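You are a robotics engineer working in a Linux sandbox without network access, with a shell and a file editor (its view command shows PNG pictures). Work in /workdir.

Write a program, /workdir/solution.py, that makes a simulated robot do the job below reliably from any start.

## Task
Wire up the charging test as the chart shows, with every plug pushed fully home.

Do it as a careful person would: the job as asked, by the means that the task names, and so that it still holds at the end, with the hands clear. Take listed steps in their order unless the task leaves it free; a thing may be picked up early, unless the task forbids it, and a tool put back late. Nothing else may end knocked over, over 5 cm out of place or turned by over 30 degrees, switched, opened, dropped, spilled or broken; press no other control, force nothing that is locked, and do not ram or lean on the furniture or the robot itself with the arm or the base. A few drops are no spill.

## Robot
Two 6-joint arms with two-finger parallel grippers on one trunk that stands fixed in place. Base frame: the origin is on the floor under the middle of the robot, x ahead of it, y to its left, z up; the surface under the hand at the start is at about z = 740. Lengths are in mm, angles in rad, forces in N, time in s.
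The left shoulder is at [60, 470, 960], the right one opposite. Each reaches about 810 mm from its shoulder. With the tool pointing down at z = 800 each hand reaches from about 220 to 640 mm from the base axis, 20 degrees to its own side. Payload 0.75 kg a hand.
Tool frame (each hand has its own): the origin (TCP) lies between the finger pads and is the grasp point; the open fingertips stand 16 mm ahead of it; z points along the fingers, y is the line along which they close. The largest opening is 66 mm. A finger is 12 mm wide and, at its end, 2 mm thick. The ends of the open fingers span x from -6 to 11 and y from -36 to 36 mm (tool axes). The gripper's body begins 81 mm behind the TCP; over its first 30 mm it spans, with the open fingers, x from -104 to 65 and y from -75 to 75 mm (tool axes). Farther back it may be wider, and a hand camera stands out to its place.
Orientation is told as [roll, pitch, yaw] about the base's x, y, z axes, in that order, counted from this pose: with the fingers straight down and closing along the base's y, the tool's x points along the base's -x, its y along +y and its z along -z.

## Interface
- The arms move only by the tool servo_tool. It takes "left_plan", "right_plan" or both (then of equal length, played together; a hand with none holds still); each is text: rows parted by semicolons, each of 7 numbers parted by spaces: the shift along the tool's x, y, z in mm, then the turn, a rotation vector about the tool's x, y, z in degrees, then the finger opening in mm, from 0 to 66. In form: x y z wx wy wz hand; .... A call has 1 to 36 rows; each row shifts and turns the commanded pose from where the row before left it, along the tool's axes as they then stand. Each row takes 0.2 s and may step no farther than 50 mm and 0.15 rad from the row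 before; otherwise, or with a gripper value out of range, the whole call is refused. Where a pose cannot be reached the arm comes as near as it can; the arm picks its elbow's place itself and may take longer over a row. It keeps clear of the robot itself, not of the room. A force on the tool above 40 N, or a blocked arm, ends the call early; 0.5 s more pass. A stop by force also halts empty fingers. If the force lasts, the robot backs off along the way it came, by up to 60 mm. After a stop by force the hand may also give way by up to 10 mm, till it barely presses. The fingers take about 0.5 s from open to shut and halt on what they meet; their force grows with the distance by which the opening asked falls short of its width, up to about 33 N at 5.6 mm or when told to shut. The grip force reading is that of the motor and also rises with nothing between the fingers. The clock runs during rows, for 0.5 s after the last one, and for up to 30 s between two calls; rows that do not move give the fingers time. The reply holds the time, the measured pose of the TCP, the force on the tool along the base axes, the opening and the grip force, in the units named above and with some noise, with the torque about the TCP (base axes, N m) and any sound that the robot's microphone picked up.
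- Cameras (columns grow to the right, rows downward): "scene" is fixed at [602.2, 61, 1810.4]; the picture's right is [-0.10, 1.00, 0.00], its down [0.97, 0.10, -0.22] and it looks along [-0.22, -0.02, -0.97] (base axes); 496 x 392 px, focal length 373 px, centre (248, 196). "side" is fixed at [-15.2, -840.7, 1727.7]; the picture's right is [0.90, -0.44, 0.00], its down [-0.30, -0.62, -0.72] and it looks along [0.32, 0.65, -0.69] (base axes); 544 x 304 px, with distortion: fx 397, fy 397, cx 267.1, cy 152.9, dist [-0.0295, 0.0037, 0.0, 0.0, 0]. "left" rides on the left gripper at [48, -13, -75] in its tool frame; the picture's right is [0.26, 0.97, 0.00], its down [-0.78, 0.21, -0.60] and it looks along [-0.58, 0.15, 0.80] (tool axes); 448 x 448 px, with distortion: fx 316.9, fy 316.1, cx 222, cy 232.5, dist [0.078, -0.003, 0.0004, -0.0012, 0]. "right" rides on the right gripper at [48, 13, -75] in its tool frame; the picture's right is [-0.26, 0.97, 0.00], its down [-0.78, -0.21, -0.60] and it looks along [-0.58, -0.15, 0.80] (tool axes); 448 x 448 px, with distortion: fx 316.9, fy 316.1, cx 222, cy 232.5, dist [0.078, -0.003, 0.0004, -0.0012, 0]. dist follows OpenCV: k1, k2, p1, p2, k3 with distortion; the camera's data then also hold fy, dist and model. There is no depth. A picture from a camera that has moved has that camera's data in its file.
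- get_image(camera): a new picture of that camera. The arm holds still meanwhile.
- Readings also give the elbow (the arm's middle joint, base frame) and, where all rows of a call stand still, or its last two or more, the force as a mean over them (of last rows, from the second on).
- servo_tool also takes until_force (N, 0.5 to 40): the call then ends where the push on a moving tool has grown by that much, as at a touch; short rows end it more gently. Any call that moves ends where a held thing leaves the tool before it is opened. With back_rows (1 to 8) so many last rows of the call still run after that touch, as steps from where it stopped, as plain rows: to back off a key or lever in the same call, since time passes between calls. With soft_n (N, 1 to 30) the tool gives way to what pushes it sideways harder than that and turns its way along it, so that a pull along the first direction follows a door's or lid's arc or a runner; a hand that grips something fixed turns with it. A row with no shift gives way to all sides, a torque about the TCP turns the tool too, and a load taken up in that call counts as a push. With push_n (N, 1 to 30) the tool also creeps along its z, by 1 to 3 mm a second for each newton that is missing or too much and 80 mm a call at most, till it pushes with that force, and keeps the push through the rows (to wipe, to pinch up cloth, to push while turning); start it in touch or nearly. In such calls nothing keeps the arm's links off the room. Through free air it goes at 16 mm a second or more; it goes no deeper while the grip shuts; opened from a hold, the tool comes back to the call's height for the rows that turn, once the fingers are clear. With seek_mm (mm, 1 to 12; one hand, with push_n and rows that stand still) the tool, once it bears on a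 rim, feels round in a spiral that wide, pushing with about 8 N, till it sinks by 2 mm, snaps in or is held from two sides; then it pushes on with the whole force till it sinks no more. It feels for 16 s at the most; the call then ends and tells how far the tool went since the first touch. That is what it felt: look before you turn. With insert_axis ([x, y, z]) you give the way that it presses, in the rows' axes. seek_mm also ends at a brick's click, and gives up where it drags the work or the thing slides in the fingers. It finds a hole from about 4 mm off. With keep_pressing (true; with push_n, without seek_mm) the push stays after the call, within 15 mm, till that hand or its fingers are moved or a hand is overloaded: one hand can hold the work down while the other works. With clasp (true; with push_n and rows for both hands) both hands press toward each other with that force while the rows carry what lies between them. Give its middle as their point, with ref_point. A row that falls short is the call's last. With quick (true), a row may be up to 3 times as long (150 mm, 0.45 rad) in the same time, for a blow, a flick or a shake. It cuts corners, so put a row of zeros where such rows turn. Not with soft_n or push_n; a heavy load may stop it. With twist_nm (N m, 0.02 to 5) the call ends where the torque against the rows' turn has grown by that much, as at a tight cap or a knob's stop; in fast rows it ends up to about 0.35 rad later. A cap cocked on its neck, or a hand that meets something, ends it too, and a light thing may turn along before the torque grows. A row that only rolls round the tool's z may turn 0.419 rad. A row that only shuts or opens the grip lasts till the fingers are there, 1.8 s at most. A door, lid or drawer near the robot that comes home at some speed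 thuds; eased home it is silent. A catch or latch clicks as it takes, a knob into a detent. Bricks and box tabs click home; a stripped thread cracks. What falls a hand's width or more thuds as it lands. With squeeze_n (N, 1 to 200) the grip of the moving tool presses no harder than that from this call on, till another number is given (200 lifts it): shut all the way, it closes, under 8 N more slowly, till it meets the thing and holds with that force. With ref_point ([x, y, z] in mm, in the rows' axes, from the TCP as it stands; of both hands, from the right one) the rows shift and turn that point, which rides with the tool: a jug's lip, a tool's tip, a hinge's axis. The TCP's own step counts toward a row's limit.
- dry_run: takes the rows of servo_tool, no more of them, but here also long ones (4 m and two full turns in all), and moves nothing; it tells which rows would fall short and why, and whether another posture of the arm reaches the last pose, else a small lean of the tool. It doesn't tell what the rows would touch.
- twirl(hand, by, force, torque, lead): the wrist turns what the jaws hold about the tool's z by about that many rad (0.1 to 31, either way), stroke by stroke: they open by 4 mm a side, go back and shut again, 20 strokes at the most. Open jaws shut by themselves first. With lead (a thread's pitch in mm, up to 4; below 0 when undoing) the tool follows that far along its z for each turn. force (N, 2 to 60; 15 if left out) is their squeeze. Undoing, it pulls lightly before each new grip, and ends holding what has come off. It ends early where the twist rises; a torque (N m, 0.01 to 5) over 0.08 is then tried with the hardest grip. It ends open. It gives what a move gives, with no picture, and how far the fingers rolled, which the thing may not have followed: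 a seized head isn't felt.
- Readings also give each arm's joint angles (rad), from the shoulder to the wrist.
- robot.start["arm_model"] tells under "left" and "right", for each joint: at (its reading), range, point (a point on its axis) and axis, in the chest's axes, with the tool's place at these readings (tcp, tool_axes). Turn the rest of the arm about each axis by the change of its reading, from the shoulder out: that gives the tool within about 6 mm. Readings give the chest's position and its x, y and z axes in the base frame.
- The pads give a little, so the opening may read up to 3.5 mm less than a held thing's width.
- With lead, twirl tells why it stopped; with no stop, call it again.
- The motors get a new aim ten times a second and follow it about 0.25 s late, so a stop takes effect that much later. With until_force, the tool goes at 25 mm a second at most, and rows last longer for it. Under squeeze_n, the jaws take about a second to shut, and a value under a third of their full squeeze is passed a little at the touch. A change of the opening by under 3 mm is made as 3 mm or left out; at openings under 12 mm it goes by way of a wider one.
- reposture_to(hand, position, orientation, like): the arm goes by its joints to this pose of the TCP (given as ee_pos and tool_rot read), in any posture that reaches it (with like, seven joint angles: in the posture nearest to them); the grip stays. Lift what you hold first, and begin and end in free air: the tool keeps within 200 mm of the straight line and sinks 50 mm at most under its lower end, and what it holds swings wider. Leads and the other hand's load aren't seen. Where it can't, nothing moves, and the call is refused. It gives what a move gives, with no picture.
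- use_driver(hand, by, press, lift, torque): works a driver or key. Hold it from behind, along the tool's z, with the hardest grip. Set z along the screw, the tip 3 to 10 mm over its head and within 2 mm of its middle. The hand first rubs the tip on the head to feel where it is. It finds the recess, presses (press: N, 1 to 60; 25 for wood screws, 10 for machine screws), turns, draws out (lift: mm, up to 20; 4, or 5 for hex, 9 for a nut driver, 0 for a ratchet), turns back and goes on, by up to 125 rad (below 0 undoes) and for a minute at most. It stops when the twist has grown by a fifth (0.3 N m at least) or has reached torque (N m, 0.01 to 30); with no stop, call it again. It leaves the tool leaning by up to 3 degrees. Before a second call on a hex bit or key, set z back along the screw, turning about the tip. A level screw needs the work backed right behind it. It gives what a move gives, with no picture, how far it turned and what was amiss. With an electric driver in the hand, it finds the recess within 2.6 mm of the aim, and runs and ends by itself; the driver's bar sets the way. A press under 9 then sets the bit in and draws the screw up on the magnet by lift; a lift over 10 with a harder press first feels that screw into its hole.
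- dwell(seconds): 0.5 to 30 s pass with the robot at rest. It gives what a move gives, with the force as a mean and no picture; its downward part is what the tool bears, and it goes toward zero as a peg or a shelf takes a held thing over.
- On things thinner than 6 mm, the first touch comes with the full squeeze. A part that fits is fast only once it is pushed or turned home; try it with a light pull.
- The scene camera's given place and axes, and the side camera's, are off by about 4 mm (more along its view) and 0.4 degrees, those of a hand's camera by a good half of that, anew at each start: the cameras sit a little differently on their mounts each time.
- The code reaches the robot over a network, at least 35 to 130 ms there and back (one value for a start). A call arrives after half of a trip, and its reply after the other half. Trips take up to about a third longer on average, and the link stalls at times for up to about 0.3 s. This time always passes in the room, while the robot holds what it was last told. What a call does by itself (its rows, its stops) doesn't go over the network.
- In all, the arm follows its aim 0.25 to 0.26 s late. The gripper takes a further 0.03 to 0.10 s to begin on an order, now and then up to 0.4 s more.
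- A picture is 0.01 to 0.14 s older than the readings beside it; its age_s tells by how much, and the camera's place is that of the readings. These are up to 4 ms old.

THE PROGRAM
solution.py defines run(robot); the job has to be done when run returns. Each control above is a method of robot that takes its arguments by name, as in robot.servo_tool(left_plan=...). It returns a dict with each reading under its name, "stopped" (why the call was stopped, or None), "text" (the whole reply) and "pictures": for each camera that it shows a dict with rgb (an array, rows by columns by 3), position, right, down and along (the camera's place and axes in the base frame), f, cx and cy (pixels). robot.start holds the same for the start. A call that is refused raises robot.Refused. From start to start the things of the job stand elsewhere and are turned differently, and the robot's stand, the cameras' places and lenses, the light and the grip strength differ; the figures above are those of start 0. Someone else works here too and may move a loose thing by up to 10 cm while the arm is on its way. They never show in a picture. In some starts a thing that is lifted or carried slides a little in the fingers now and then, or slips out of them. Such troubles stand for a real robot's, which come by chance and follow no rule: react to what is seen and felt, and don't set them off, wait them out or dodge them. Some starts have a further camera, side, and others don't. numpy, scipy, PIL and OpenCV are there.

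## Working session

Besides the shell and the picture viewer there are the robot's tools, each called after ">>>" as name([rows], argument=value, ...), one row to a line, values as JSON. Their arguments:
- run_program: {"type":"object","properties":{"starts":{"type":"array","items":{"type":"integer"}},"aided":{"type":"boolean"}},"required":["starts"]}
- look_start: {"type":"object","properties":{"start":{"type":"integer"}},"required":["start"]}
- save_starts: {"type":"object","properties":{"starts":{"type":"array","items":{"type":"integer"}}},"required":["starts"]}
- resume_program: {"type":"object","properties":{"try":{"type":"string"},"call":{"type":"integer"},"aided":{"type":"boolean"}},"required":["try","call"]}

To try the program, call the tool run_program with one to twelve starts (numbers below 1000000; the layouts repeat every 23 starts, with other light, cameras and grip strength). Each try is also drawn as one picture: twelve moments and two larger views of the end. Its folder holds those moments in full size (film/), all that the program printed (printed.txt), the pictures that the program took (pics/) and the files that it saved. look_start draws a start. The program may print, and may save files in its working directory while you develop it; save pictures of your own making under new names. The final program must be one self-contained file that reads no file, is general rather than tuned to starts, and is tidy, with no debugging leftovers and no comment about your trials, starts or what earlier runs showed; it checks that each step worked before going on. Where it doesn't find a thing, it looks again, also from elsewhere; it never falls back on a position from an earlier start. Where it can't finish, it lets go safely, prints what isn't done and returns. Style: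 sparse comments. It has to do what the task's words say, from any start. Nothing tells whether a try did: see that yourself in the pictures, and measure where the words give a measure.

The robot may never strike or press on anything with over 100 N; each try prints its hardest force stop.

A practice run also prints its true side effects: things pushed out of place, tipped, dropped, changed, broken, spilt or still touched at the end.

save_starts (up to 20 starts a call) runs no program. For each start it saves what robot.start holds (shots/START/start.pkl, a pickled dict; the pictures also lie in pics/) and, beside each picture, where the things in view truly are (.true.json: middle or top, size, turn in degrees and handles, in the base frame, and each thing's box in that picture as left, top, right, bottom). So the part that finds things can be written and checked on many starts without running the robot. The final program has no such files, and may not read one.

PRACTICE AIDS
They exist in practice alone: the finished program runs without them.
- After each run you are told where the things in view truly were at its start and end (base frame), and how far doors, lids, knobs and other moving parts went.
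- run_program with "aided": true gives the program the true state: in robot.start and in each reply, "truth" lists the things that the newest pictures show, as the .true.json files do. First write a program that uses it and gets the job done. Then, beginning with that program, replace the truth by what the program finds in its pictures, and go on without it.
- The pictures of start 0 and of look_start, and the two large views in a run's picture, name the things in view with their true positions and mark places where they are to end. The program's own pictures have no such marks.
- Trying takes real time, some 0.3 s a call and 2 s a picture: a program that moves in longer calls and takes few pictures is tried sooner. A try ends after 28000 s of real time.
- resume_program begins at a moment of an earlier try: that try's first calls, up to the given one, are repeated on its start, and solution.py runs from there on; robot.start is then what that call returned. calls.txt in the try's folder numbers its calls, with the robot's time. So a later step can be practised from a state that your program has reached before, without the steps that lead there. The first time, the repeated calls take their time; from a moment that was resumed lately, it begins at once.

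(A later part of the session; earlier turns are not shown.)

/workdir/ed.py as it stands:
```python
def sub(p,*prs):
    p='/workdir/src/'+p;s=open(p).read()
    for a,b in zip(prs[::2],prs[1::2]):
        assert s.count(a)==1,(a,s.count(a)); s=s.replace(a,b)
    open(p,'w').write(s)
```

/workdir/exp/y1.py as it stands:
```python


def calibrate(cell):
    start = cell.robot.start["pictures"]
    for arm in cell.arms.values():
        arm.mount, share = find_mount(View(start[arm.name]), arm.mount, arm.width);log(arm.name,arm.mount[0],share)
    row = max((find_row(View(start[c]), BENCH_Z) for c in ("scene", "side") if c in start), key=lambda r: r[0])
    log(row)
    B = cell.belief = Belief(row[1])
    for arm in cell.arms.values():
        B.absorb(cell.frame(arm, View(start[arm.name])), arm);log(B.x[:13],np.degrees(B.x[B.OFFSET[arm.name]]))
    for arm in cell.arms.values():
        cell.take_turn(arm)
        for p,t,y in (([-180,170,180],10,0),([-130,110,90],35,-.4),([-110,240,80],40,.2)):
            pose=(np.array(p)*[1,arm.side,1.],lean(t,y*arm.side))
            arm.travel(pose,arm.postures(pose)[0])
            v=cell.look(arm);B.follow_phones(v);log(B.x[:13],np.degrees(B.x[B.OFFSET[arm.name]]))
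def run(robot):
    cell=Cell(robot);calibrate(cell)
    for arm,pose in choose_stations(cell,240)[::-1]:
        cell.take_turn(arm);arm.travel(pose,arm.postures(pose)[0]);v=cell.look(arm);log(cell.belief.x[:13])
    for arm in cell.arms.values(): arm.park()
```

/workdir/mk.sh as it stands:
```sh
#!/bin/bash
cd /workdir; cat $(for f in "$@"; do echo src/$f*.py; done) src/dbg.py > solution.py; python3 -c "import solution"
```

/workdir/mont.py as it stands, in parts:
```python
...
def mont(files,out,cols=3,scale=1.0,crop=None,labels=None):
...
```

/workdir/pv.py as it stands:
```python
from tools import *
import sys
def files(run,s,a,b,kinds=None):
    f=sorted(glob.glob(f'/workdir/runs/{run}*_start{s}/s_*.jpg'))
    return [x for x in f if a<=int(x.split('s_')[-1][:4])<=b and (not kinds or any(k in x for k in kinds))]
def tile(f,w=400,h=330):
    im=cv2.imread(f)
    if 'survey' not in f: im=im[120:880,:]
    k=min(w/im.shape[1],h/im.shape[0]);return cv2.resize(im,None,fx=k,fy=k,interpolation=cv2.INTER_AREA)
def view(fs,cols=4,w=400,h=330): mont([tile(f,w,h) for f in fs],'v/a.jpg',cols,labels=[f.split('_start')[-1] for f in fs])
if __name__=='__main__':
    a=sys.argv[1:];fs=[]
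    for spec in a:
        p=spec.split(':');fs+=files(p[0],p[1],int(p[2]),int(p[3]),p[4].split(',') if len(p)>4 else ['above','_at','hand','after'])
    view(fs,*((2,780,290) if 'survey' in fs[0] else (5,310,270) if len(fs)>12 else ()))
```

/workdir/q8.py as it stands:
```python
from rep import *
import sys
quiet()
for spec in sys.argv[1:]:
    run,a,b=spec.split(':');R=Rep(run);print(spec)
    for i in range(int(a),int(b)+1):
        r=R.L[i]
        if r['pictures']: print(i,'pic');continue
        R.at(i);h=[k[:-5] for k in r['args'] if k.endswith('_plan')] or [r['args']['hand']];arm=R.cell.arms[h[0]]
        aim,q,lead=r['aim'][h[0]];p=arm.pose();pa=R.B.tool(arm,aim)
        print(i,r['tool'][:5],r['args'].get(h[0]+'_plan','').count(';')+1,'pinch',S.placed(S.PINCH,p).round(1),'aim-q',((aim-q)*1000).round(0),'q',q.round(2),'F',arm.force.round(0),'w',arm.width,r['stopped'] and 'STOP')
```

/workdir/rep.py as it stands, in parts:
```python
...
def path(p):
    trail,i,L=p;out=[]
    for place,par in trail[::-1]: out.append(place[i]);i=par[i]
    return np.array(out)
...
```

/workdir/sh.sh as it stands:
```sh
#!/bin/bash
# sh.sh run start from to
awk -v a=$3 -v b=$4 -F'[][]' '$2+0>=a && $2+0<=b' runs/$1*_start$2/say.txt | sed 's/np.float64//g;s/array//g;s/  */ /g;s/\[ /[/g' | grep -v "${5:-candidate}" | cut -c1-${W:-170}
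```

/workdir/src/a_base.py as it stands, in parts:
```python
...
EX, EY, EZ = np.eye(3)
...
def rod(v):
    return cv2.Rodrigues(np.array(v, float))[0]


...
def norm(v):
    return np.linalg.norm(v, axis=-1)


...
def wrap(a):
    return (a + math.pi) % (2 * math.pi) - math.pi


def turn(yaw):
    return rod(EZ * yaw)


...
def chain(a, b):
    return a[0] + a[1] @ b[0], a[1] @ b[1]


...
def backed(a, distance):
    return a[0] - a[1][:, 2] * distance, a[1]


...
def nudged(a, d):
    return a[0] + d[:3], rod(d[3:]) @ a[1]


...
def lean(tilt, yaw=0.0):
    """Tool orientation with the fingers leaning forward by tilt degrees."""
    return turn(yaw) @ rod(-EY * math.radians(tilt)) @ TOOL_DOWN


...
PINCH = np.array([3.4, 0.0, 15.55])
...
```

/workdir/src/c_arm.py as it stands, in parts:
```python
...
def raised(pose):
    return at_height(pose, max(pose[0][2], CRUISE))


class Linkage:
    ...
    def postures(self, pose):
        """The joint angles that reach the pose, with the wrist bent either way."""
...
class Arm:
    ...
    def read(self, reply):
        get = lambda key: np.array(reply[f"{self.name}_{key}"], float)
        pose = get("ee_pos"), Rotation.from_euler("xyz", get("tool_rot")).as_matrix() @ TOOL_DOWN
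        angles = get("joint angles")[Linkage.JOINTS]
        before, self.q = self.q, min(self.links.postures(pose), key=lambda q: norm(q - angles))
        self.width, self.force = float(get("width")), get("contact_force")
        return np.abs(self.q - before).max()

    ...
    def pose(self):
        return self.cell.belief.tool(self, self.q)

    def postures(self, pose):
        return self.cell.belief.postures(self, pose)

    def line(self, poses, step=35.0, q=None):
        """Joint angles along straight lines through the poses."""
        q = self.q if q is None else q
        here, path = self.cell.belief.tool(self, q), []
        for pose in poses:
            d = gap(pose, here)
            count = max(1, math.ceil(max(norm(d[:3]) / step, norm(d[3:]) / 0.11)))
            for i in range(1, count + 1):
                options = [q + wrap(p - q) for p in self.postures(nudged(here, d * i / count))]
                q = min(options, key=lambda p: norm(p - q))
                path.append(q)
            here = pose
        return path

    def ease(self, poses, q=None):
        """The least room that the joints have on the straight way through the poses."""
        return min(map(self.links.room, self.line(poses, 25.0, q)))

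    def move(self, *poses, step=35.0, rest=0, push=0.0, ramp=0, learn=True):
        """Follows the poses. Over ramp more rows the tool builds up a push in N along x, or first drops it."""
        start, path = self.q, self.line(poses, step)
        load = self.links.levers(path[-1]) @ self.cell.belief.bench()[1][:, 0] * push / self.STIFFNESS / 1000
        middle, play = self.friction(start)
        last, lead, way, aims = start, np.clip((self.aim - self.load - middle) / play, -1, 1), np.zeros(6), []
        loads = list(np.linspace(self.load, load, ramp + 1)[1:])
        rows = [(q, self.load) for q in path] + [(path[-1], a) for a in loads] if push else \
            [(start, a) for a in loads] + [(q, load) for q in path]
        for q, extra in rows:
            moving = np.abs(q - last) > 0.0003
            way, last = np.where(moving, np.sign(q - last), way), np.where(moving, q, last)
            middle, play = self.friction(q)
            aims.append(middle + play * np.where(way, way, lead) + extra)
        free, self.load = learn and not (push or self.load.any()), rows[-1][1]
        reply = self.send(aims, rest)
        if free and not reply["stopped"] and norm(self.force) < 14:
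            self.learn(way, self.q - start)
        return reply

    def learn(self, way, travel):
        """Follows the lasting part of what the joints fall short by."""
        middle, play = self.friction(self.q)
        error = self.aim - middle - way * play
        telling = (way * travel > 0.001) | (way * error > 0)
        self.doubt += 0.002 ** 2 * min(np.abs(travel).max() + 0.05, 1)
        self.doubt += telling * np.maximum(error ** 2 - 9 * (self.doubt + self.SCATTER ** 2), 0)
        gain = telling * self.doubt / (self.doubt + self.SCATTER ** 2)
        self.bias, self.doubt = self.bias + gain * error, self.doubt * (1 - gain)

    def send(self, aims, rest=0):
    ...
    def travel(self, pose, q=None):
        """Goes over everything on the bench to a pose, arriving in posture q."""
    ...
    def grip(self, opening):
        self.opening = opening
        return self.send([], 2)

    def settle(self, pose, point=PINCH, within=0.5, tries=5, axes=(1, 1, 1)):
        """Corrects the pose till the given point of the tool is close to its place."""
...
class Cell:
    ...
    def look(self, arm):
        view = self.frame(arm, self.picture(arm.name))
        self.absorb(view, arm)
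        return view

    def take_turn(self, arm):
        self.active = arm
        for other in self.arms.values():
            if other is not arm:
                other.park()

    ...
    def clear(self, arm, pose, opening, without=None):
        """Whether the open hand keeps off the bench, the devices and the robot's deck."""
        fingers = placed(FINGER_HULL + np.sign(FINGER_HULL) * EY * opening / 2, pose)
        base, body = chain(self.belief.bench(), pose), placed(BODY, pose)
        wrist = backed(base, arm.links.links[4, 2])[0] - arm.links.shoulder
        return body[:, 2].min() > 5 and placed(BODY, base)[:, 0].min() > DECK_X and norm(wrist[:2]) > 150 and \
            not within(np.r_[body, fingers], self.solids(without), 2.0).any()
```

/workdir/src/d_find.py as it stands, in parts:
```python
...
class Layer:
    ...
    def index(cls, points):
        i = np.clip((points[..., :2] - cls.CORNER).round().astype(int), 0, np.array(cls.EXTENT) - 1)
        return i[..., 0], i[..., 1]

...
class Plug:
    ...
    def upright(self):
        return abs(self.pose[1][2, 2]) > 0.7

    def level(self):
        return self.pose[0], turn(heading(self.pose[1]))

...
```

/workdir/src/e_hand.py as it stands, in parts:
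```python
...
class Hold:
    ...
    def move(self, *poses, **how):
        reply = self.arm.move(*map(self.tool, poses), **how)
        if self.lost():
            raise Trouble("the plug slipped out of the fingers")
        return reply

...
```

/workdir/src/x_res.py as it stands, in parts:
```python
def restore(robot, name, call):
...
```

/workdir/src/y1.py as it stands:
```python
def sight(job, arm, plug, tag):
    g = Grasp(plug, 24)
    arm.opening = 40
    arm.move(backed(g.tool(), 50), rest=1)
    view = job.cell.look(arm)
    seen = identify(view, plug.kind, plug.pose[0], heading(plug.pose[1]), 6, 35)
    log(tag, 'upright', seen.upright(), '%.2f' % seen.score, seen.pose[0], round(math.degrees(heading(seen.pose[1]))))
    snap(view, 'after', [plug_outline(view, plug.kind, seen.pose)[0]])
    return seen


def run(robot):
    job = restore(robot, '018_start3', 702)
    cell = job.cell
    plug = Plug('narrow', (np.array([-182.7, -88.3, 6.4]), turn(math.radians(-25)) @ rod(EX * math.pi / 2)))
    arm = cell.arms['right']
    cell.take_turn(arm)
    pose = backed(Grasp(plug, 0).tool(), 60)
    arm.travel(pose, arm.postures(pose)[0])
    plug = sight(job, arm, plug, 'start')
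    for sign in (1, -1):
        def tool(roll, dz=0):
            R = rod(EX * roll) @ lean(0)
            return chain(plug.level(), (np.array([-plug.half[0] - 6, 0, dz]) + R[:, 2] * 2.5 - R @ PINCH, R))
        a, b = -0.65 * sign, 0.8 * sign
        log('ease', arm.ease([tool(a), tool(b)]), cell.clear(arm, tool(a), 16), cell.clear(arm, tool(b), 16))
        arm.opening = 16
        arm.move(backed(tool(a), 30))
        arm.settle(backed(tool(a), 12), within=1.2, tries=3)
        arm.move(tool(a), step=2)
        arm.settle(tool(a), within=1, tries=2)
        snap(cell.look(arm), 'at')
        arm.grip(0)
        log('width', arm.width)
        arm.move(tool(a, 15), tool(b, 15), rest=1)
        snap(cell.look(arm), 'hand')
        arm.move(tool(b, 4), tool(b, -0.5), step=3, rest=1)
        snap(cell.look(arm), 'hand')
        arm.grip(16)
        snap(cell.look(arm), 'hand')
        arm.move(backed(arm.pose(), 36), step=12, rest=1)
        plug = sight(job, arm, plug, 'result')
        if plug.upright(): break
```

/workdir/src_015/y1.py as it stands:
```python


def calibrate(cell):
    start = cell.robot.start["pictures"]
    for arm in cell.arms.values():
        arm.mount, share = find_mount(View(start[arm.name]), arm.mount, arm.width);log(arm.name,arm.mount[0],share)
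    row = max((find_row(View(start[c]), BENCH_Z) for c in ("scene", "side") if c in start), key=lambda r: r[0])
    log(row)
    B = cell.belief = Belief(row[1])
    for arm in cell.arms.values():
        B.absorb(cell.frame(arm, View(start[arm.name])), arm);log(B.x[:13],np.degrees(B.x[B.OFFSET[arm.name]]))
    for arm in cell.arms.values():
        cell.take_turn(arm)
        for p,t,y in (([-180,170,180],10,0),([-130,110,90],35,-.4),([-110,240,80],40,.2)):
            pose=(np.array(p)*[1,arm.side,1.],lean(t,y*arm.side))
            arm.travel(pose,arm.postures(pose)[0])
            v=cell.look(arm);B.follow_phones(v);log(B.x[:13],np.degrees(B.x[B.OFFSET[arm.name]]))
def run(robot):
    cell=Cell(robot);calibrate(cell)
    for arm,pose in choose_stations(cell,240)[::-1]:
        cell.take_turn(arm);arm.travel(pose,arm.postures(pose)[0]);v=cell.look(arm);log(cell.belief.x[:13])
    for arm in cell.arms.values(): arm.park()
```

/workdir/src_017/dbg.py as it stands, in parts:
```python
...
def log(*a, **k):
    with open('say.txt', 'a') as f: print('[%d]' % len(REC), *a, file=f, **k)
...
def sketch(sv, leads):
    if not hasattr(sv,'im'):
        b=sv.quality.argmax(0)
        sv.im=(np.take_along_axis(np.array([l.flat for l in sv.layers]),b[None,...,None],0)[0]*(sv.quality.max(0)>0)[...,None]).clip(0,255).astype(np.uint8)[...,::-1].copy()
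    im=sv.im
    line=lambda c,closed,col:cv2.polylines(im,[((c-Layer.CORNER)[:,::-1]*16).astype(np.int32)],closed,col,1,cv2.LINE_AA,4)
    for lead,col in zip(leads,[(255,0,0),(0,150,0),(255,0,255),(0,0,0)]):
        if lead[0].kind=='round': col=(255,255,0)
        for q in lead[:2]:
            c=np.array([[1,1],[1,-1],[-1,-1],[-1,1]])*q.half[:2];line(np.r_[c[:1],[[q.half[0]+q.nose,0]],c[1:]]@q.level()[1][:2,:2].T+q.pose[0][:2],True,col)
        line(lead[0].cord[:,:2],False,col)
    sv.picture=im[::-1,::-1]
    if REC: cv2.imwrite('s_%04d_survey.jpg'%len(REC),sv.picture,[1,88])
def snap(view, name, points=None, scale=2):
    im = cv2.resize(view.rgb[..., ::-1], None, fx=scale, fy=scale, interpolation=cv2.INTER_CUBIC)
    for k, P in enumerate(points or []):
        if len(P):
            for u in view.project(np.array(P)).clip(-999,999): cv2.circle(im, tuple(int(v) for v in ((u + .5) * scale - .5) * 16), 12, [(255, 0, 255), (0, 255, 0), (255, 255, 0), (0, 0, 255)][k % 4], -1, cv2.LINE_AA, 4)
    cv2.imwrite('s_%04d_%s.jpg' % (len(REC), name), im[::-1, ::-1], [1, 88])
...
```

View /workdir/v/a.jpg

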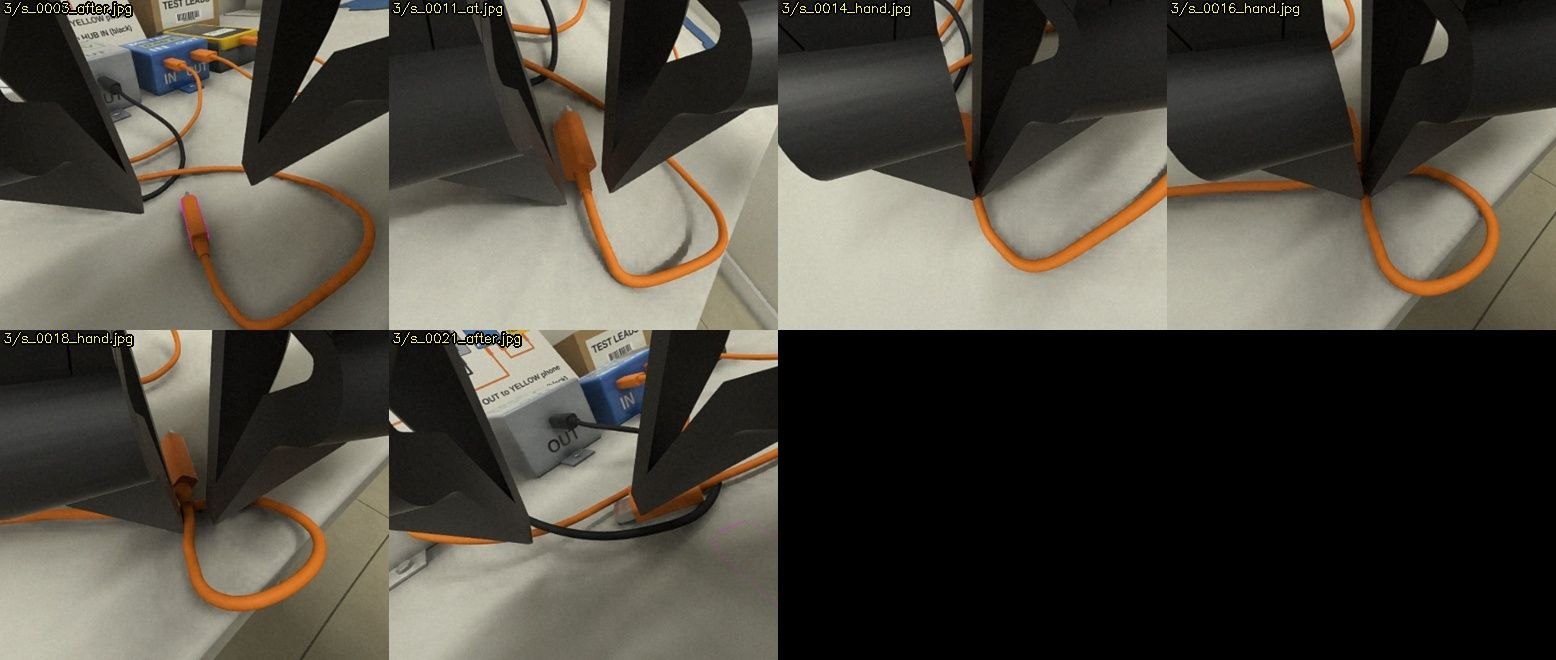

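```bash
cd /workdir; python3 q8.py 020_start3:11:20 2>&1 | cut -c1-200 | tail -3; python3 - <<'EOF'
import re
s=open('/workdir/src/y1.py').read()
s=s.replace("""        def tool(roll, dz=0):
            R = rod(EX * roll) @ lean(0)
            return chain(plug.level(), (np.array([-plug.half[0] - 6, 0, dz]) + R[:, 2] * 2.5 - R @ PINCH, R))
        a, b = -0.65 * sign, 0.8 * sign
""","""        def tool(roll, dz=0):
            R = rod(EX * roll) @ lean(tilt)
            return chain(plug.level(), (np.array([-plug.half[0] - 7, 0, dz]) + R[:, 2] * 3.5 - R @ PINCH, R))
        a, b = -0.6 * sign, 0.78 * sign
        opts = []
        for tilt in (-30, -20, -10, 0, 10, 20, 30):
            for arm in cell.arms.values():
                for q in arm.postures(raised(backed(tool(a), 30))):
                    if cell.clear(arm, tool(a), 16) and cell.clear(arm, tool(b), 16):
                        opts.append((arm.ease([backed(tool(a), 30), tool(a), tool(b)], q), tilt, arm, q))
        e, tilt, arm, q = max(opts, key=lambda o: o[0])
        log('best', e, tilt, arm.name)
        cell.take_turn(arm)
        arm.opening = 16
        arm.travel(backed(tool(a), 30), q)
""").replace("        arm.move(backed(tool(a), 30))\n","").replace("""    arm.opening = 40
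    arm.move(backed(g.tool(), 50), rest=1)
""","""    arm.opening = 40
    arm.travel(backed(g.tool(), 50))
""").replace("if plug.upright(): break","if plug.upright() and plug.score > 0.6: break")
open('/workdir/src/y1.py','w').write(s)
EOF
./mk.sh a_ b_ c_ d_ e_ f_ x_res y1
```

```text
18 pic
19 servo 6 pinch [-182.3 -189.9   68.8] aim-q [ -52.   25.  249. -932. -462. 1005.] q [ 1.    0.24  2.16 -0.49  0.61  1.79] F [ 1. -1. -2.] w 16.1 None
20 servo 5 pinch [-129.9  -60.    25.8] aim-q [   7.  -45.  192. -447. -193.  617.] q [ 1.18  0.68  1.71 -1.01  0.74  2.37] F [-2. -6.  3.] w 40.3 None
```

>>> resume_program(try="018_start3", call=702)

```text
start 3: the program crashed; ended at 1198 s after 21 calls; force stops 0; side effects: none; picture: runs/021_start3/film.png
truly, at the start (base frame, mm): charging lead middle [246.0, 237.0, 742.0]; wide plug middle [347.0, 255.0, 744.0], turned -111.0 degrees; narrow plug middle [311.0, 157.0, 744.0], turned -111.0 degrees; charging lead middle [334.0, -14.0, 742.0]; wide plug middle [375.0, 76.0, 744.0], turned -61.0 degrees; narrow plug middle [442.0, -11.0, 744.0], turned -58.0 degrees; charging lead middle [334.0, -8.0, 744.0]; wide plug middle [433.0, 34.0, 744.0], turned -97.0 degrees; narrow plug middle [411.0, -70.0, 744.0], turned -93.0 degrees; charging lead middle [315.0, -340.0, 742.0]; wide plug middle [407.0, -294.0, 744.0], turned -95.0 degrees; narrow plug middle [399.0, -398.0, 744.0], turned -95.0 degrees; power lead middle [265.0, -169.0, 742.0]; round plug middle [364.0, -137.0, 745.0], turned -102.0 degrees; round plug middle [342.0, -239.0, 745.0], turned -102.0 degrees; cased phone middle [561.0, -318.0, 776.0], turned -90.0 degrees
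truly, at the end (base frame, mm): charging lead middle [411.0, 96.0, 762.0]; wide plug middle [476.0, 80.0, 776.0], turned -90.0 degrees; narrow plug middle [477.0, 163.0, 776.0], turned -90.0 degrees; charging lead middle [402.0, -101.0, 763.0]; wide plug middle [476.0, 0.0, 776.0], turned -90.0 degrees; narrow plug middle [477.0, -198.0, 776.0], turned -91.0 degrees; charging lead middle [241.0, -90.0, 701.0]; wide plug middle [361.0, -80.0, 749.0], turned 93.0 degrees; narrow plug middle [219.0, -82.0, 570.0], turned 178.0 degrees; charging lead middle [389.0, -279.0, 763.0]; wide plug middle [477.0, -238.0, 776.0], turned -90.0 degrees; narrow plug middle [477.0, -318.0, 776.0], turned -90.0 degrees; power lead middle [387.0, -81.0, 760.0]; round plug middle [477.0, -40.0, 776.0], turned -90.0 degrees; round plug middle [477.0, -120.0, 776.0], turned -90.0 degrees; speaker cover middle [468.0, 600.0, 754.0], turned -90.0 degrees
Traceback (most recent call last):
  File "solution.py", line 1978, in run
    try: _run(robot)
         ~~~~^^^^^^^
  File "solution.py", line 1920, in run
    e, tilt, arm, q = max(opts, key=lambda o: o[0])
                      ~~~^^^^^^^^^^^^^^^^^^^^^^^^^^
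ValueError: max() iterable argument is empty
```

```bash
cd /workdir; cat runs/021_start3/say.txt | grep -v absorb | cut -c1-200; python3 pv.py 021:3:0:100
```

```text
[3] start upright False 0.90 [-182.19  -88.34    6.81] -25
[3] best 0.06441383254911881 0 right
[4] ease 0.0643031689817353 True True
[12] width 1.2
[21] result upright True 0.23 [-209.64  -96.27    2.98] -21
[21] Traceback (most recent call last):
  File "solution.py", line 1978, in run
    try: _run(robot)
         ~~~~^^^^^^^
  File "solution.py", line 1920, in run
    e, tilt, arm, q = max(opts, key=lambda o: o[0])
                      ~~~^^^^^^^^^^^^^^^^^^^^^^^^^^
ValueError: max() iterable argument is empty
```

View /workdir/v/a.jpg

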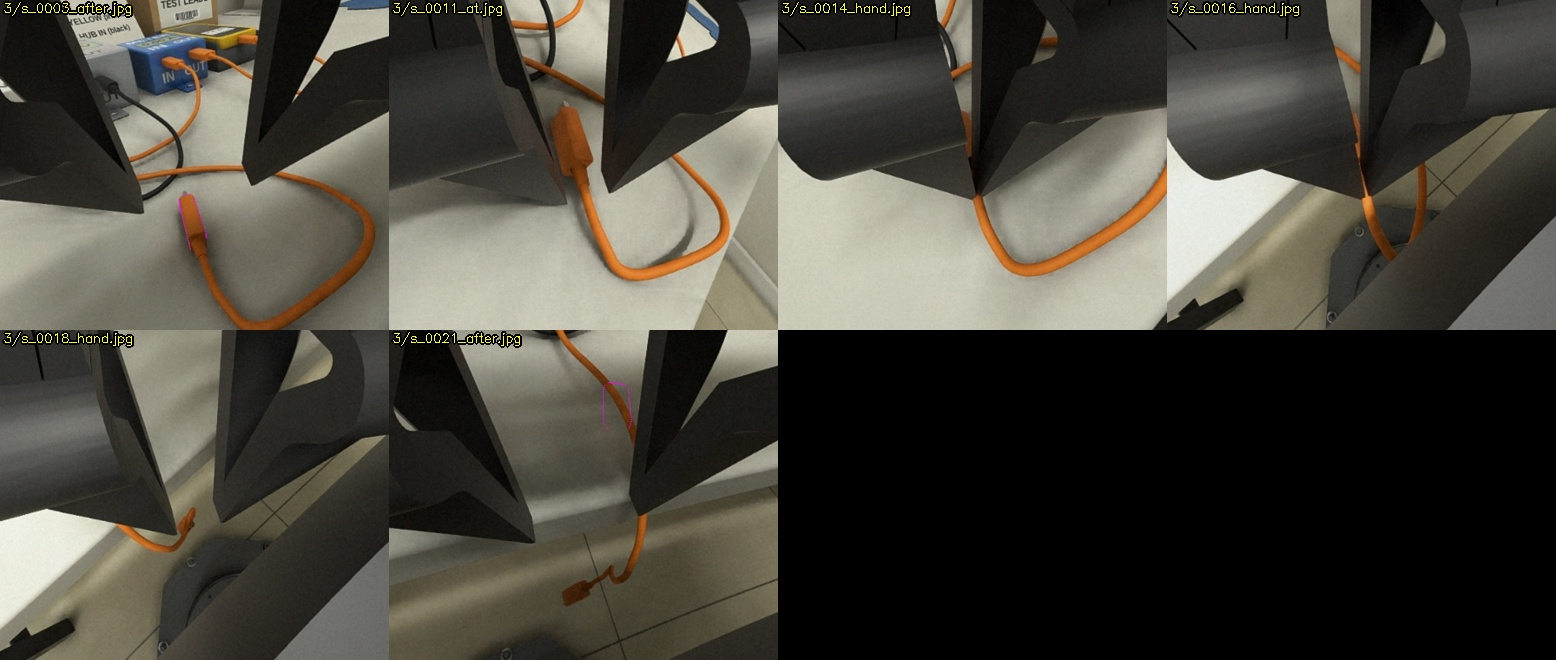

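```bash
cd /workdir; python3 - <<'EOF'
import pickle,numpy as np
np.set_printoptions(linewidth=200,suppress=True,precision=2)
L=pickle.load(open('runs/021_start3/log.pkl','rb'))
for i in range(9,21):
    r=L[i]
    if r['pictures']: continue
    aim,q,lead=r['aim']['right']
    print(i,r['tool'],r['args'].get('right_plan','').count(';')+1,'aim',aim,'q',q,np.array(r['right_joint angles']),r['right_ee_pos'],r['right_contact_force'],r['stopped'])
    print('    ',[l for l in r['text'].split('\n') if not l.startswith(('left','right','chest'))])
print(L[13]['args'])
import solution as S
L0=pickle.load(open('runs/018_start3/log.pkl','rb'))
print(np.array(L0[0]['arm_model']['right']['range']))
EOF
```

```text
9 servo_tool 1 aim [ 1.06  1.1   0.87 -0.06  1.76  1.52] q [ 1.06  1.1   0.87 -0.06  1.76  1.51] [ 1.06  1.1   0.    0.87 -0.06  1.76  1.51] [293.5, -73.6, 760.5] [5.7, 10.7, 9.7] None
     ['clock: 1184.5', 'stops so far: 4']
10 servo_tool 1 aim [ 1.06  1.1   0.85 -0.06  1.77  1.5 ] q [ 1.06  1.11  0.85 -0.06  1.78  1.51] [ 1.06  1.11  0.    0.85 -0.06  1.78  1.51] [293.6, -73.4, 760.5] [-5.7, -6.9, 8.1] None
     ['clock: 1185.3', 'stops so far: 4']
12 servo_tool 2 aim [ 1.06  1.1   0.85 -0.06  1.77  1.5 ] q [ 1.06  1.11  0.85 -0.06  1.78  1.51] [ 1.06  1.11  0.    0.85 -0.06  1.78  1.51] [293.1, -73.6, 759.2] [-1.6, -1.8, 6.4] None
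     ['clock: 1186.7', 'stops so far: 4']
13 servo_tool 15 aim [ 0.99  0.5   2.29 -0.25 -0.44  1.68] q [1.02 0.48 2.09 0.51 0.1  0.95] [1.02 0.48 0.   2.09 0.51 0.1  0.95] [283.5, -85.5, 768.7] [2.4, 6.4, -4.0] None
     ['clock: 1189.8', 'stops so far: 4']
15 servo_tool 14 aim [ 0.97  0.59  2.44 -0.99 -1.01  2.4 ] q [1.   0.42 2.14 0.72 0.53 0.81] [1.   0.42 0.   2.14 0.72 0.54 0.81] [205.9, -121.3, 773.4] [4.7, 4.3, -4.7] None
     ['clock: 1191.3', 'stops so far: 4']
17 servo_tool 2 aim [ 0.97  0.59  2.44 -0.99 -1.01  2.4 ] q [1.   0.42 2.14 0.72 0.54 0.82] [1.   0.42 0.   2.14 0.72 0.54 0.81] [205.7, -122.0, 773.2] [-0.4, -1.3, -0.7] None
     ['clock: 1193.2', 'stops so far: 4']
19 servo_tool 6 aim [ 0.93  0.46  2.35 -1.09 -0.92  2.49] q [1.01 0.48 1.94 0.61 0.61 0.87] [1.   0.48 0.   1.94 0.61 0.61 0.87] [234.5, -73.0, 790.4] [-0.7, -1.9, -2.2] None
     ['clock: 1195.1', 'stops so far: 4']
20 servo_tool 15 aim [ 1.18  0.6   2.06 -2.23 -0.53  3.59] q [1.19 0.74 1.5  0.   1.09 1.24] [1.19 0.74 0.   1.5  0.   1.09 1.24] [227.1, -57.3, 760.8] [-7.9, -14.2, 19.6] None
     ['clock: 1197.8', 'stops so far: 4']
{'right_plan': '-0.870 -12.469 -21.583 -1.178 -0.180 0.047 0.000; 1.111 0.227 1.314 -6.385 0.356 0.560 0.000; 0.079 -1.141 1.206 -6.022 0.044 -0.727 0.000; 0.172 -1.248 1.086 -6.020 0.016 -0.045 0.000; 0.244 -1.353 0.948 -6.018 0.022 -0.040 0.000; 0.308 -1.449 0.790 -6.017 0.027 -0.035 0.000; 0.358 -1.491 0.608 -6.028 0.029 -0.028 0.000; 0.387 -1.478 0.401 -6.050 0.026 -0.021 0.000; 0.390 -1.523 0.178 -6.048 0.018 -0.011 0.000; 0.301 -1.564 -0.053 -6.040 -0.014 0.002 0.000; -0.228 -1.819 -0.262 -5.961 -0.170 0.025 0.000; 4.775 -2.505 -0.440 -5.744 1.280 0.325 0.000; -0.599 -8.790 5.180 -5.203 -0.271 -0.266 0.000; 0.213 -0.923 -1.070 -6.115 -0.040 0.009 0.000; 0.000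 0.000 0.000 0.000 0.000 0.000 0.000'}
[[-3.05  3.05]
 [-1.82  1.22]
 [ 0.    0.  ]
 [ 0.03  3.11]
 [-3.05  3.05]
 [-1.83  2.2 ]
 [-3.05  3.05]]
```

```bash
cd /workdir; python3 - <<'EOF'
from ed import sub
sub('c_arm.py','''                options = [q + wrap(p - q) for p in self.postures(nudged(here, d * i / count))]
                q = min(options, key=lambda p: norm(p - q))
                path.append(q)
''','''                q = q + wrap(self.postures(nudged(here, d * i / count))[int(q[4] < 0)] - q)
                path.append(q)
''','''        return min(map(self.links.room, self.line(poses, 25.0, q)))
''','''        path = [self.q if q is None else q, *self.line(poses, 25.0, q)]
        return min(*map(self.links.room, path[1:]), (0.9 - np.abs(np.diff(path, axis=0)).max()) / 2)
''','''        if free and not reply["stopped"] and norm(self.force) < 14:
''','''        if free and not reply["stopped"] and norm(self.force) < 14 and np.abs(self.aim - self.q).max() < 0.12:
''','''        self.bias, self.doubt = self.bias + gain * error, self.doubt * (1 - gain)
''','''        self.bias, self.doubt = np.clip(self.bias + gain * error, -0.08, 0.08), self.doubt * (1 - gain)
''')
s=open('/workdir/src/y1.py').read()
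s=s[:s.index('def run')]+'''def run(robot):
    job = restore(robot, '018_start3', 921)
    cell = job.cell
    plug = Plug('narrow', (np.array([-156.3, -0.4, 6.4]), turn(math.radians(-60)) @ rod(EX * math.pi / 2)))
    arm = cell.arms['left']
    cell.take_turn(arm)
    plug = sight(job, arm, plug, 'start')
    for sign in (1, -1):
        def tool(roll, dz=0, yaw=0):
            R = rod(EX * roll) @ lean(tilt, flip)
            return chain((plug.pose[0], plug.level()[1] @ turn(yaw)), (np.array([-plug.half[0] - 7, 0, dz]) + R[:, 2] * 3.5 - R @ PINCH, R))
        a, b = -0.6 * sign, 0.78 * sign
        opts = []
        for tilt, flip, yaw in itertools.product((-20, -10, 0, 10, 20), (0, math.pi), (0, -0.5, 0.5, 1.0)):
            for hand in cell.arms.values():
                for q in hand.postures(raised(backed(tool(a), 30))):
                    if cell.clear(hand, tool(a), 16) and cell.clear(hand, tool(b, 0, yaw), 16):
                        opts.append((min(0.2, hand.ease([backed(tool(a), 30), tool(a), tool(0, 15, yaw), tool(b, 0, yaw)], q)) - 0.03 * abs(yaw), tilt, flip, yaw, hand, q))
        e, tilt, flip, yaw, hand, q = max(opts, key=lambda o: o[0])
        log('best', e, tilt, flip, yaw, hand.name)
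        cell.take_turn(hand)
        hand.opening = 16
        hand.travel(backed(tool(a), 30), q)
        hand.settle(backed(tool(a), 12), within=1.2, tries=3)
        hand.move(tool(a), step=2)
        hand.settle(tool(a), within=1, tries=2)
        snap(cell.look(hand), 'at')
        hand.grip(0)
        log('width', hand.width)
        hand.move(tool(a, 15), tool(0, 15, yaw), tool(b, 15, yaw), rest=1)
        snap(cell.look(hand), 'hand')
        hand.move(tool(b, 4, yaw), tool(b, -0.5, yaw), step=3, rest=1)
        snap(cell.look(hand), 'hand')
        hand.grip(16)
        snap(cell.look(hand), 'hand')
        hand.move(backed(hand.pose(), 36), step=12, rest=1)
        snap(cell.look(hand), 'hand')
        cell.take_turn(arm)
        plug.pose = plug.pose[0], plug.level()[1] @ turn(yaw)
        plug = sight(job, arm, plug, 'result')
        if plug.upright() or plug.score < 0.5: break
'''
open('/workdir/src/y1.py','w').write(s)
EOF
./mk.sh a_ b_ c_ d_ e_ f_ x_res y1
```

```text
(no output)
```

>>> resume_program(try="018_start3", call=921)

```text
start 3: the program ran to its end; ended at 1615 s after 22 calls; force stops 0; side effects: none; picture: runs/022_start3/film.png
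truly, at the start (base frame, mm): charging lead middle [246.0, 237.0, 742.0]; wide plug middle [347.0, 255.0, 744.0], turned -111.0 degrees; narrow plug middle [311.0, 157.0, 744.0], turned -111.0 degrees; charging lead middle [334.0, -14.0, 742.0]; wide plug middle [375.0, 76.0, 744.0], turned -61.0 degrees; narrow plug middle [442.0, -11.0, 744.0], turned -58.0 degrees; charging lead middle [334.0, -8.0, 744.0]; wide plug middle [433.0, 34.0, 744.0], turned -97.0 degrees; narrow plug middle [411.0, -70.0, 744.0], turned -93.0 degrees; charging lead middle [315.0, -340.0, 742.0]; wide plug middle [407.0, -294.0, 744.0], turned -95.0 degrees; narrow plug middle [399.0, -398.0, 744.0], turned -95.0 degrees; power lead middle [265.0, -169.0, 742.0]; round plug middle [364.0, -137.0, 745.0], turned -102.0 degrees; round plug middle [342.0, -239.0, 745.0], turned -102.0 degrees; cased phone middle [561.0, -318.0, 776.0], turned -90.0 degrees
truly, at the end (base frame, mm): charging lead middle [411.0, 96.0, 762.0]; wide plug middle [476.0, 80.0, 776.0], turned -90.0 degrees; narrow plug middle [477.0, 163.0, 776.0], turned -90.0 degrees; charging lead middle [402.0, -100.0, 762.0]; wide plug middle [476.0, 0.0, 776.0], turned -90.0 degrees; narrow plug middle [477.0, -198.0, 776.0], turned -91.0 degrees; charging lead middle [338.0, 48.0, 771.0]; wide plug middle [430.0, 31.0, 748.0], turned -11.0 degrees; narrow plug middle [327.0, -5.0, 744.0], turned -6.0 degrees; charging lead middle [389.0, -279.0, 763.0]; wide plug middle [477.0, -238.0, 776.0], turned -90.0 degrees; narrow plug middle [477.0, -318.0, 776.0], turned -90.0 degrees; power lead middle [388.0, -82.0, 759.0]; round plug middle [477.0, -40.0, 776.0], turned -90.0 degrees; round plug middle [477.0, -120.0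, 776.0], turned -90.0 degrees; cased phone middle [561.0, 163.0, 776.0], turned -90.0 degrees
```

```bash
cd /workdir; cat runs/022_start3/say.txt | grep -v absorb | cut -c1-200; python3 pv.py 022:3:0:100
```

```text
[3] start upright False 0.87 [-157.11   -3.1     6.55] -56
[3] best 0.185 0 0 -0.5 left
[12] width 1.6
[22] result upright True 0.71 [-158.53   -3.      3.56] -96
```

View /workdir/v/a.jpg

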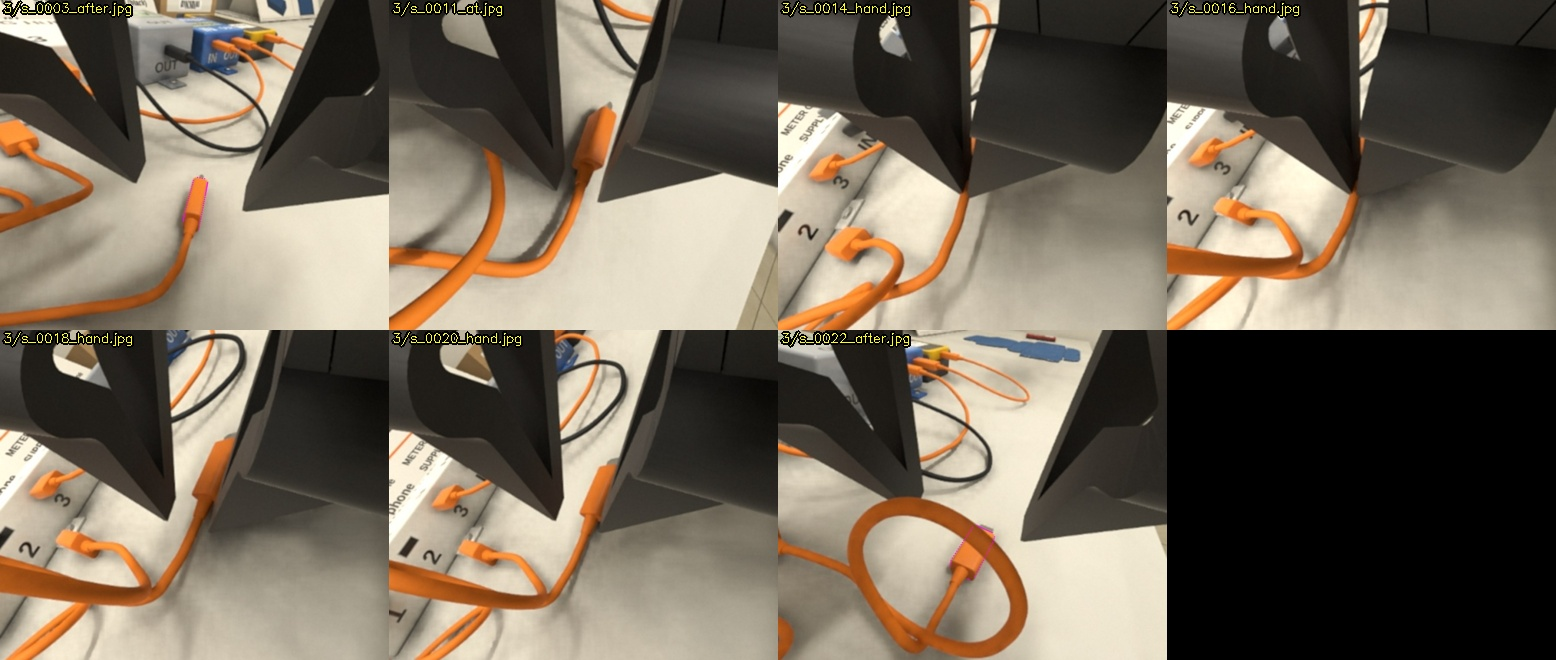

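```bash
cd /workdir; cat > sv.py <<'EOF'
from pv import *
fs=[]
for spec in sys.argv[1:]:
    p=spec.split(':');fs+=files(p[0],p[1],int(p[2]),int(p[3]),['survey'])
ims=[]
for f in fs:
    im=cv2.imread(f)[10:350,90:1030];ims.append(cv2.resize(im,None,fx=.55,fy=.55,interpolation=cv2.INTER_AREA))
mont(ims,'v/a.jpg',3,labels=[f.split('_start')[-1].replace('_survey.jpg','').replace('/s_',' ') for f in fs])
EOF
python3 sv.py 018:3:0:600 018:10:0:800; for s in 3 10; do W=150 ./sh.sh 018 $s 0 740 "candidate\|gap\|touch\|press\|lined\|hand\|width\|at miss\|absorb\|stations\|lead (\|above\|REPLY\|tap aim\|plan\|wide 0\|calib\|SEATED\|options" | sed 's/ out .*//' | head -44; done
```

```text
[0] mounts [0.9583333333333334, 0.9722222222222222] row 0.7651265859603882 [484. 8. 740. 0.]
[35] evict HUB IN [-127.53 -136.53 5.46] 5.4 (([-180. , -90. , 5.46]), (0.0))
[35] STAGE HUB IN [-180. -90. 5.46] 0.0
[35] pick right round [-127.53 -136.53 5.46] -12 (40, 0, -2, 7, 0) mess 0.0 cost 0.0
[66] evict GREEN phone [-79. -70.16 3.89] 5.6 (([-140. , 0. , 3.89]), (0.10500000000000001))
[66] STAGE GREEN phone [-140. 0. 3.89] 0.0
[66] pick right narrow [-79. -70.16 3.89] -2 (40, 0, -2, 7, 0) mess 0.0 cost 0.1
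[101] ===== METER IN [-19.5 -197.8 36. ] 0.0
[101] pick right narrow [-47.77 -12.63 3.79] 30 (40, 0, -2, 7, 0) mess 0.0 cost 0.0
[150] ===== HUB 3 [-21. 0.05 36. ] 0.0
[150] pick right wide [-135.52 45.11 4.36] 86 (32, 0, -2, 7, 0) mess 0.5 cost 1.8
[237] TROUBLE the plug does not go in
[263] ===== HUB 3 [-21. 0.05 36. ] 0.0
[263] pick right wide [-97.3 -0.98 4.13] 37 (40, 0, -2, 7, 0) mess 0.1 cost 0.5
[313] ===== METER OUT [-21. -237.85 36. ] 0.0
[313] pick right wide [-83.8 -294.46 3.97] -5 (40, 0, -2, 7, 0) mess 0.0 cost 0.0
[354] ===== YELLOW phone [-19.38 -318.1 35.8 ] 0.0025553655649650673
[354] pick right narrow [-86.28 -393. 3.73] -37 (40, 0, -2, 7, 0) mess 0.0 cost 0.0
[407] STAGE GREEN phone [-160. 0. 3.93] 0.0
[407] pick right narrow [-72.27 -26.57 3.93] 85 (20, 0, 0, 5.5, 9) mess 0.0 cost 7.7
[442] ===== SUPPLY OUT [-21. -119.85 36. ] 0.0
[442] pick right round [-149.77 -237.3 5.43] -16 (32, 0, -2, 7, 0) mess 0.0 cost 1.8
[478] ===== HUB IN [-21. -39.9 36. ] 0.0
[478] pick right round [-171.89 -59.01 5.37] 61 (15, 0, 4, 7, 0) mess 3.0 cost 10.4
[528] ===== GREEN phone [-19.43 163.2 35.8 ] 1.2254233394151255e-05
[528] pick left narrow [-178.96 158. 3.79] -19 (32, 0, 1, 7, 0) mess 0.0 cost 1.1
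[565] ===== HUB 1 [-21. 80. 36.] 0.0
[565] pick left wide [-131.7 258.43 4.22] 41 (40, 0, -2, 7, 0) mess 0.0 cost 0.0
[613] STAGE RED phone [-200. 0. 3.93] 0.0
[613] pick right narrow [-210.5 -60.39 3.93] 76 (24, 0, -2, 7, 0) mess 0.0 cost 2.2
[615] TROUBLE the plug does not lie where it was seen
[634] STAGE HUB 2 [-180. 240. 10.1] 0.6
[634] pick left wide [-209.17 -54.67 8.6 ] 73 (24, 1, -2, 7, 0) mess 0.0 cost 2.3
[669] STAGE RED phone [-180. -90. 7.99] -0.6
[669] pick left narrow [-178.53 217.11 6.49] 51 (24, 0, -2, 7, 0) mess 0.0 cost 1.5
[702] STAGE RED phone [-160. 0. 7.86] -0.6
[702] pick right narrow [-182.74 -88.34 6.36] -25 (24, 0, -2, 7, 0) mess 0.0 cost 1.3
[736] STAGE RED phone [-180. -30. 7.98] -0.6
[736] pick left narrow [-158.47 4.12 6.48] -24 (24, 0, -2, 7, 0) mess 0.1 cost 1.6
[0] mounts [0.9722222222222222, 1.0] row 0.8367854356765747 [540. -92. 740. 0.]
[37] ===== METER OUT [-21. -237.85 36. ] 0.0
[37] pick right wide [-55.38 -334.81 4.07] 3 (15, 0, -2, 7, 0) mess 0.0 cost 2.0
[68] ===== YELLOW phone [-19.62 -317.98 35.8 ] 0.0014502611740653058
[68] pick right narrow [-45.85 -426.81 3.8 ] -37 (15, 0, -2, 7, 0) mess 0.0 cost 2.0
[110] ===== SUPPLY OUT [-21. -119.85 36. ] 0.0
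[110] pick right round [-148.23 -135.82 5.37] 14 (40, 0, -2, 7, 0) mess 0.0 cost 0.0
[147] ===== HUB IN [-21. -39.9 36. ] 0.0
[147] pick right round [-165.39 -30.6 5.41] 56 (15, 0, -2, 7, 0) mess 0.0 cost 2.0
[190] ===== METER IN [-19.5 -197.8 36. ] 0.0
[190] pick right narrow [-115.74 53.05 3.87] -27 (15, 0, -2, 7, 0) mess 0.0 cost 2.1
[193] PHONE 3 104 2.6366328578390212 2.972291767345199 4.815299829473939
[231] STAGE HUB 3 [-180. -120. 4.41] 0.6
[231] pick right wide [-135.2 48.43 4.41] 82 (40, 0, 0, 5.5, 6) mess 0.2 cost 7.0
[253] ===== HUB 3 [-21. 0.05 36. ] 0.0
[253] pick right wide [-184.72 -112.97 4.09] 61 (15, 0, -2, 7, 0) mess 0.0 cost 2.0
[294] STAGE HUB 1 [-200. 240. 4.21] 0.6
[294] pick left wide [-76.33 289.82 4.21] 27 (40, 0, -2, 7, 0) mess 0.0 cost 0.0
[328] evict HUB 2 [-123.36 174.58 4.14] 12.3 (([-160. , 210. , 4.14]), (0.7950556010816228))
[328] STAGE HUB 2 [-160. 210. 4.14] 0.6
[328] pick right wide [-123.36 174.58 4.14] 38 (40, 0, -2, 7, 0) mess 0.2 cost 0.8
[363] ===== GREEN phone [-19.37 163.26 35.8 ] -0.0012387018525440953
[363] pick left narrow [-30.3 198.82 3.81] 24 (40, 0, -2, 7, 0) mess 0.0 cost 0.6
[406] ===== HUB 1 [-21. 80. 36.] 0.0
[406] pick right wide [-191.98 261.51 4.21] 69 (40, 0, 4, 4.5, 0) mess 0.6 cost 4.8
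[491] STAGE RED phone [-160. 0. 3.84] -0.6
[491] pick right narrow [-126.62 -24.03 3.84] -14 (40, 0, 0, 5.5, 6) mess 0.0 cost 6.4
[523] STAGE RED phone [-200. 0. 3.81] -0.6
[523] pick right narrow [-159.7 0.68 3.81] -37 (40, 0, -2, 7, 0) mess 0.0 cost 0.4
[554] STAGE RED phone [-160. 0. 3.77] -0.6
[554] pick right narrow [-200.84 3.66 3.77] -38 (40, 0, -2, 7, 0) mess 0.0 cost 0.0
[589] STAGE RED phone [-200. 0. 3.82] -0.6
[589] pick right narrow [-160.78 2.26 3.82] -31 (40, 0, -2, 7, 0) mess 0.0 cost 0.1
[625] STAGE HUB 2 [-120. 30. 4.28] 0.0
[625] pick left wide [-87.22 98.77 4.28] -7 (40, 0, 0, 5.5, 15) mess 0.5 cost 7.9
[657] ===== HUB 2 [-21. 40. 36.] 0.0
[657] pick right wide [-134.61 22. 4.25] -24 (40, 0, -2, 7, 0) mess 0.0 cost 0.0
[704] ===== RED phone [-19.32 255.46 35.8 ] -0.002138311235438029
[704] pick left narrow [-172.46 -41.42 3.77] -59 (40, 0, -2, 7, 0) mess 0.0 cost 1.4
```

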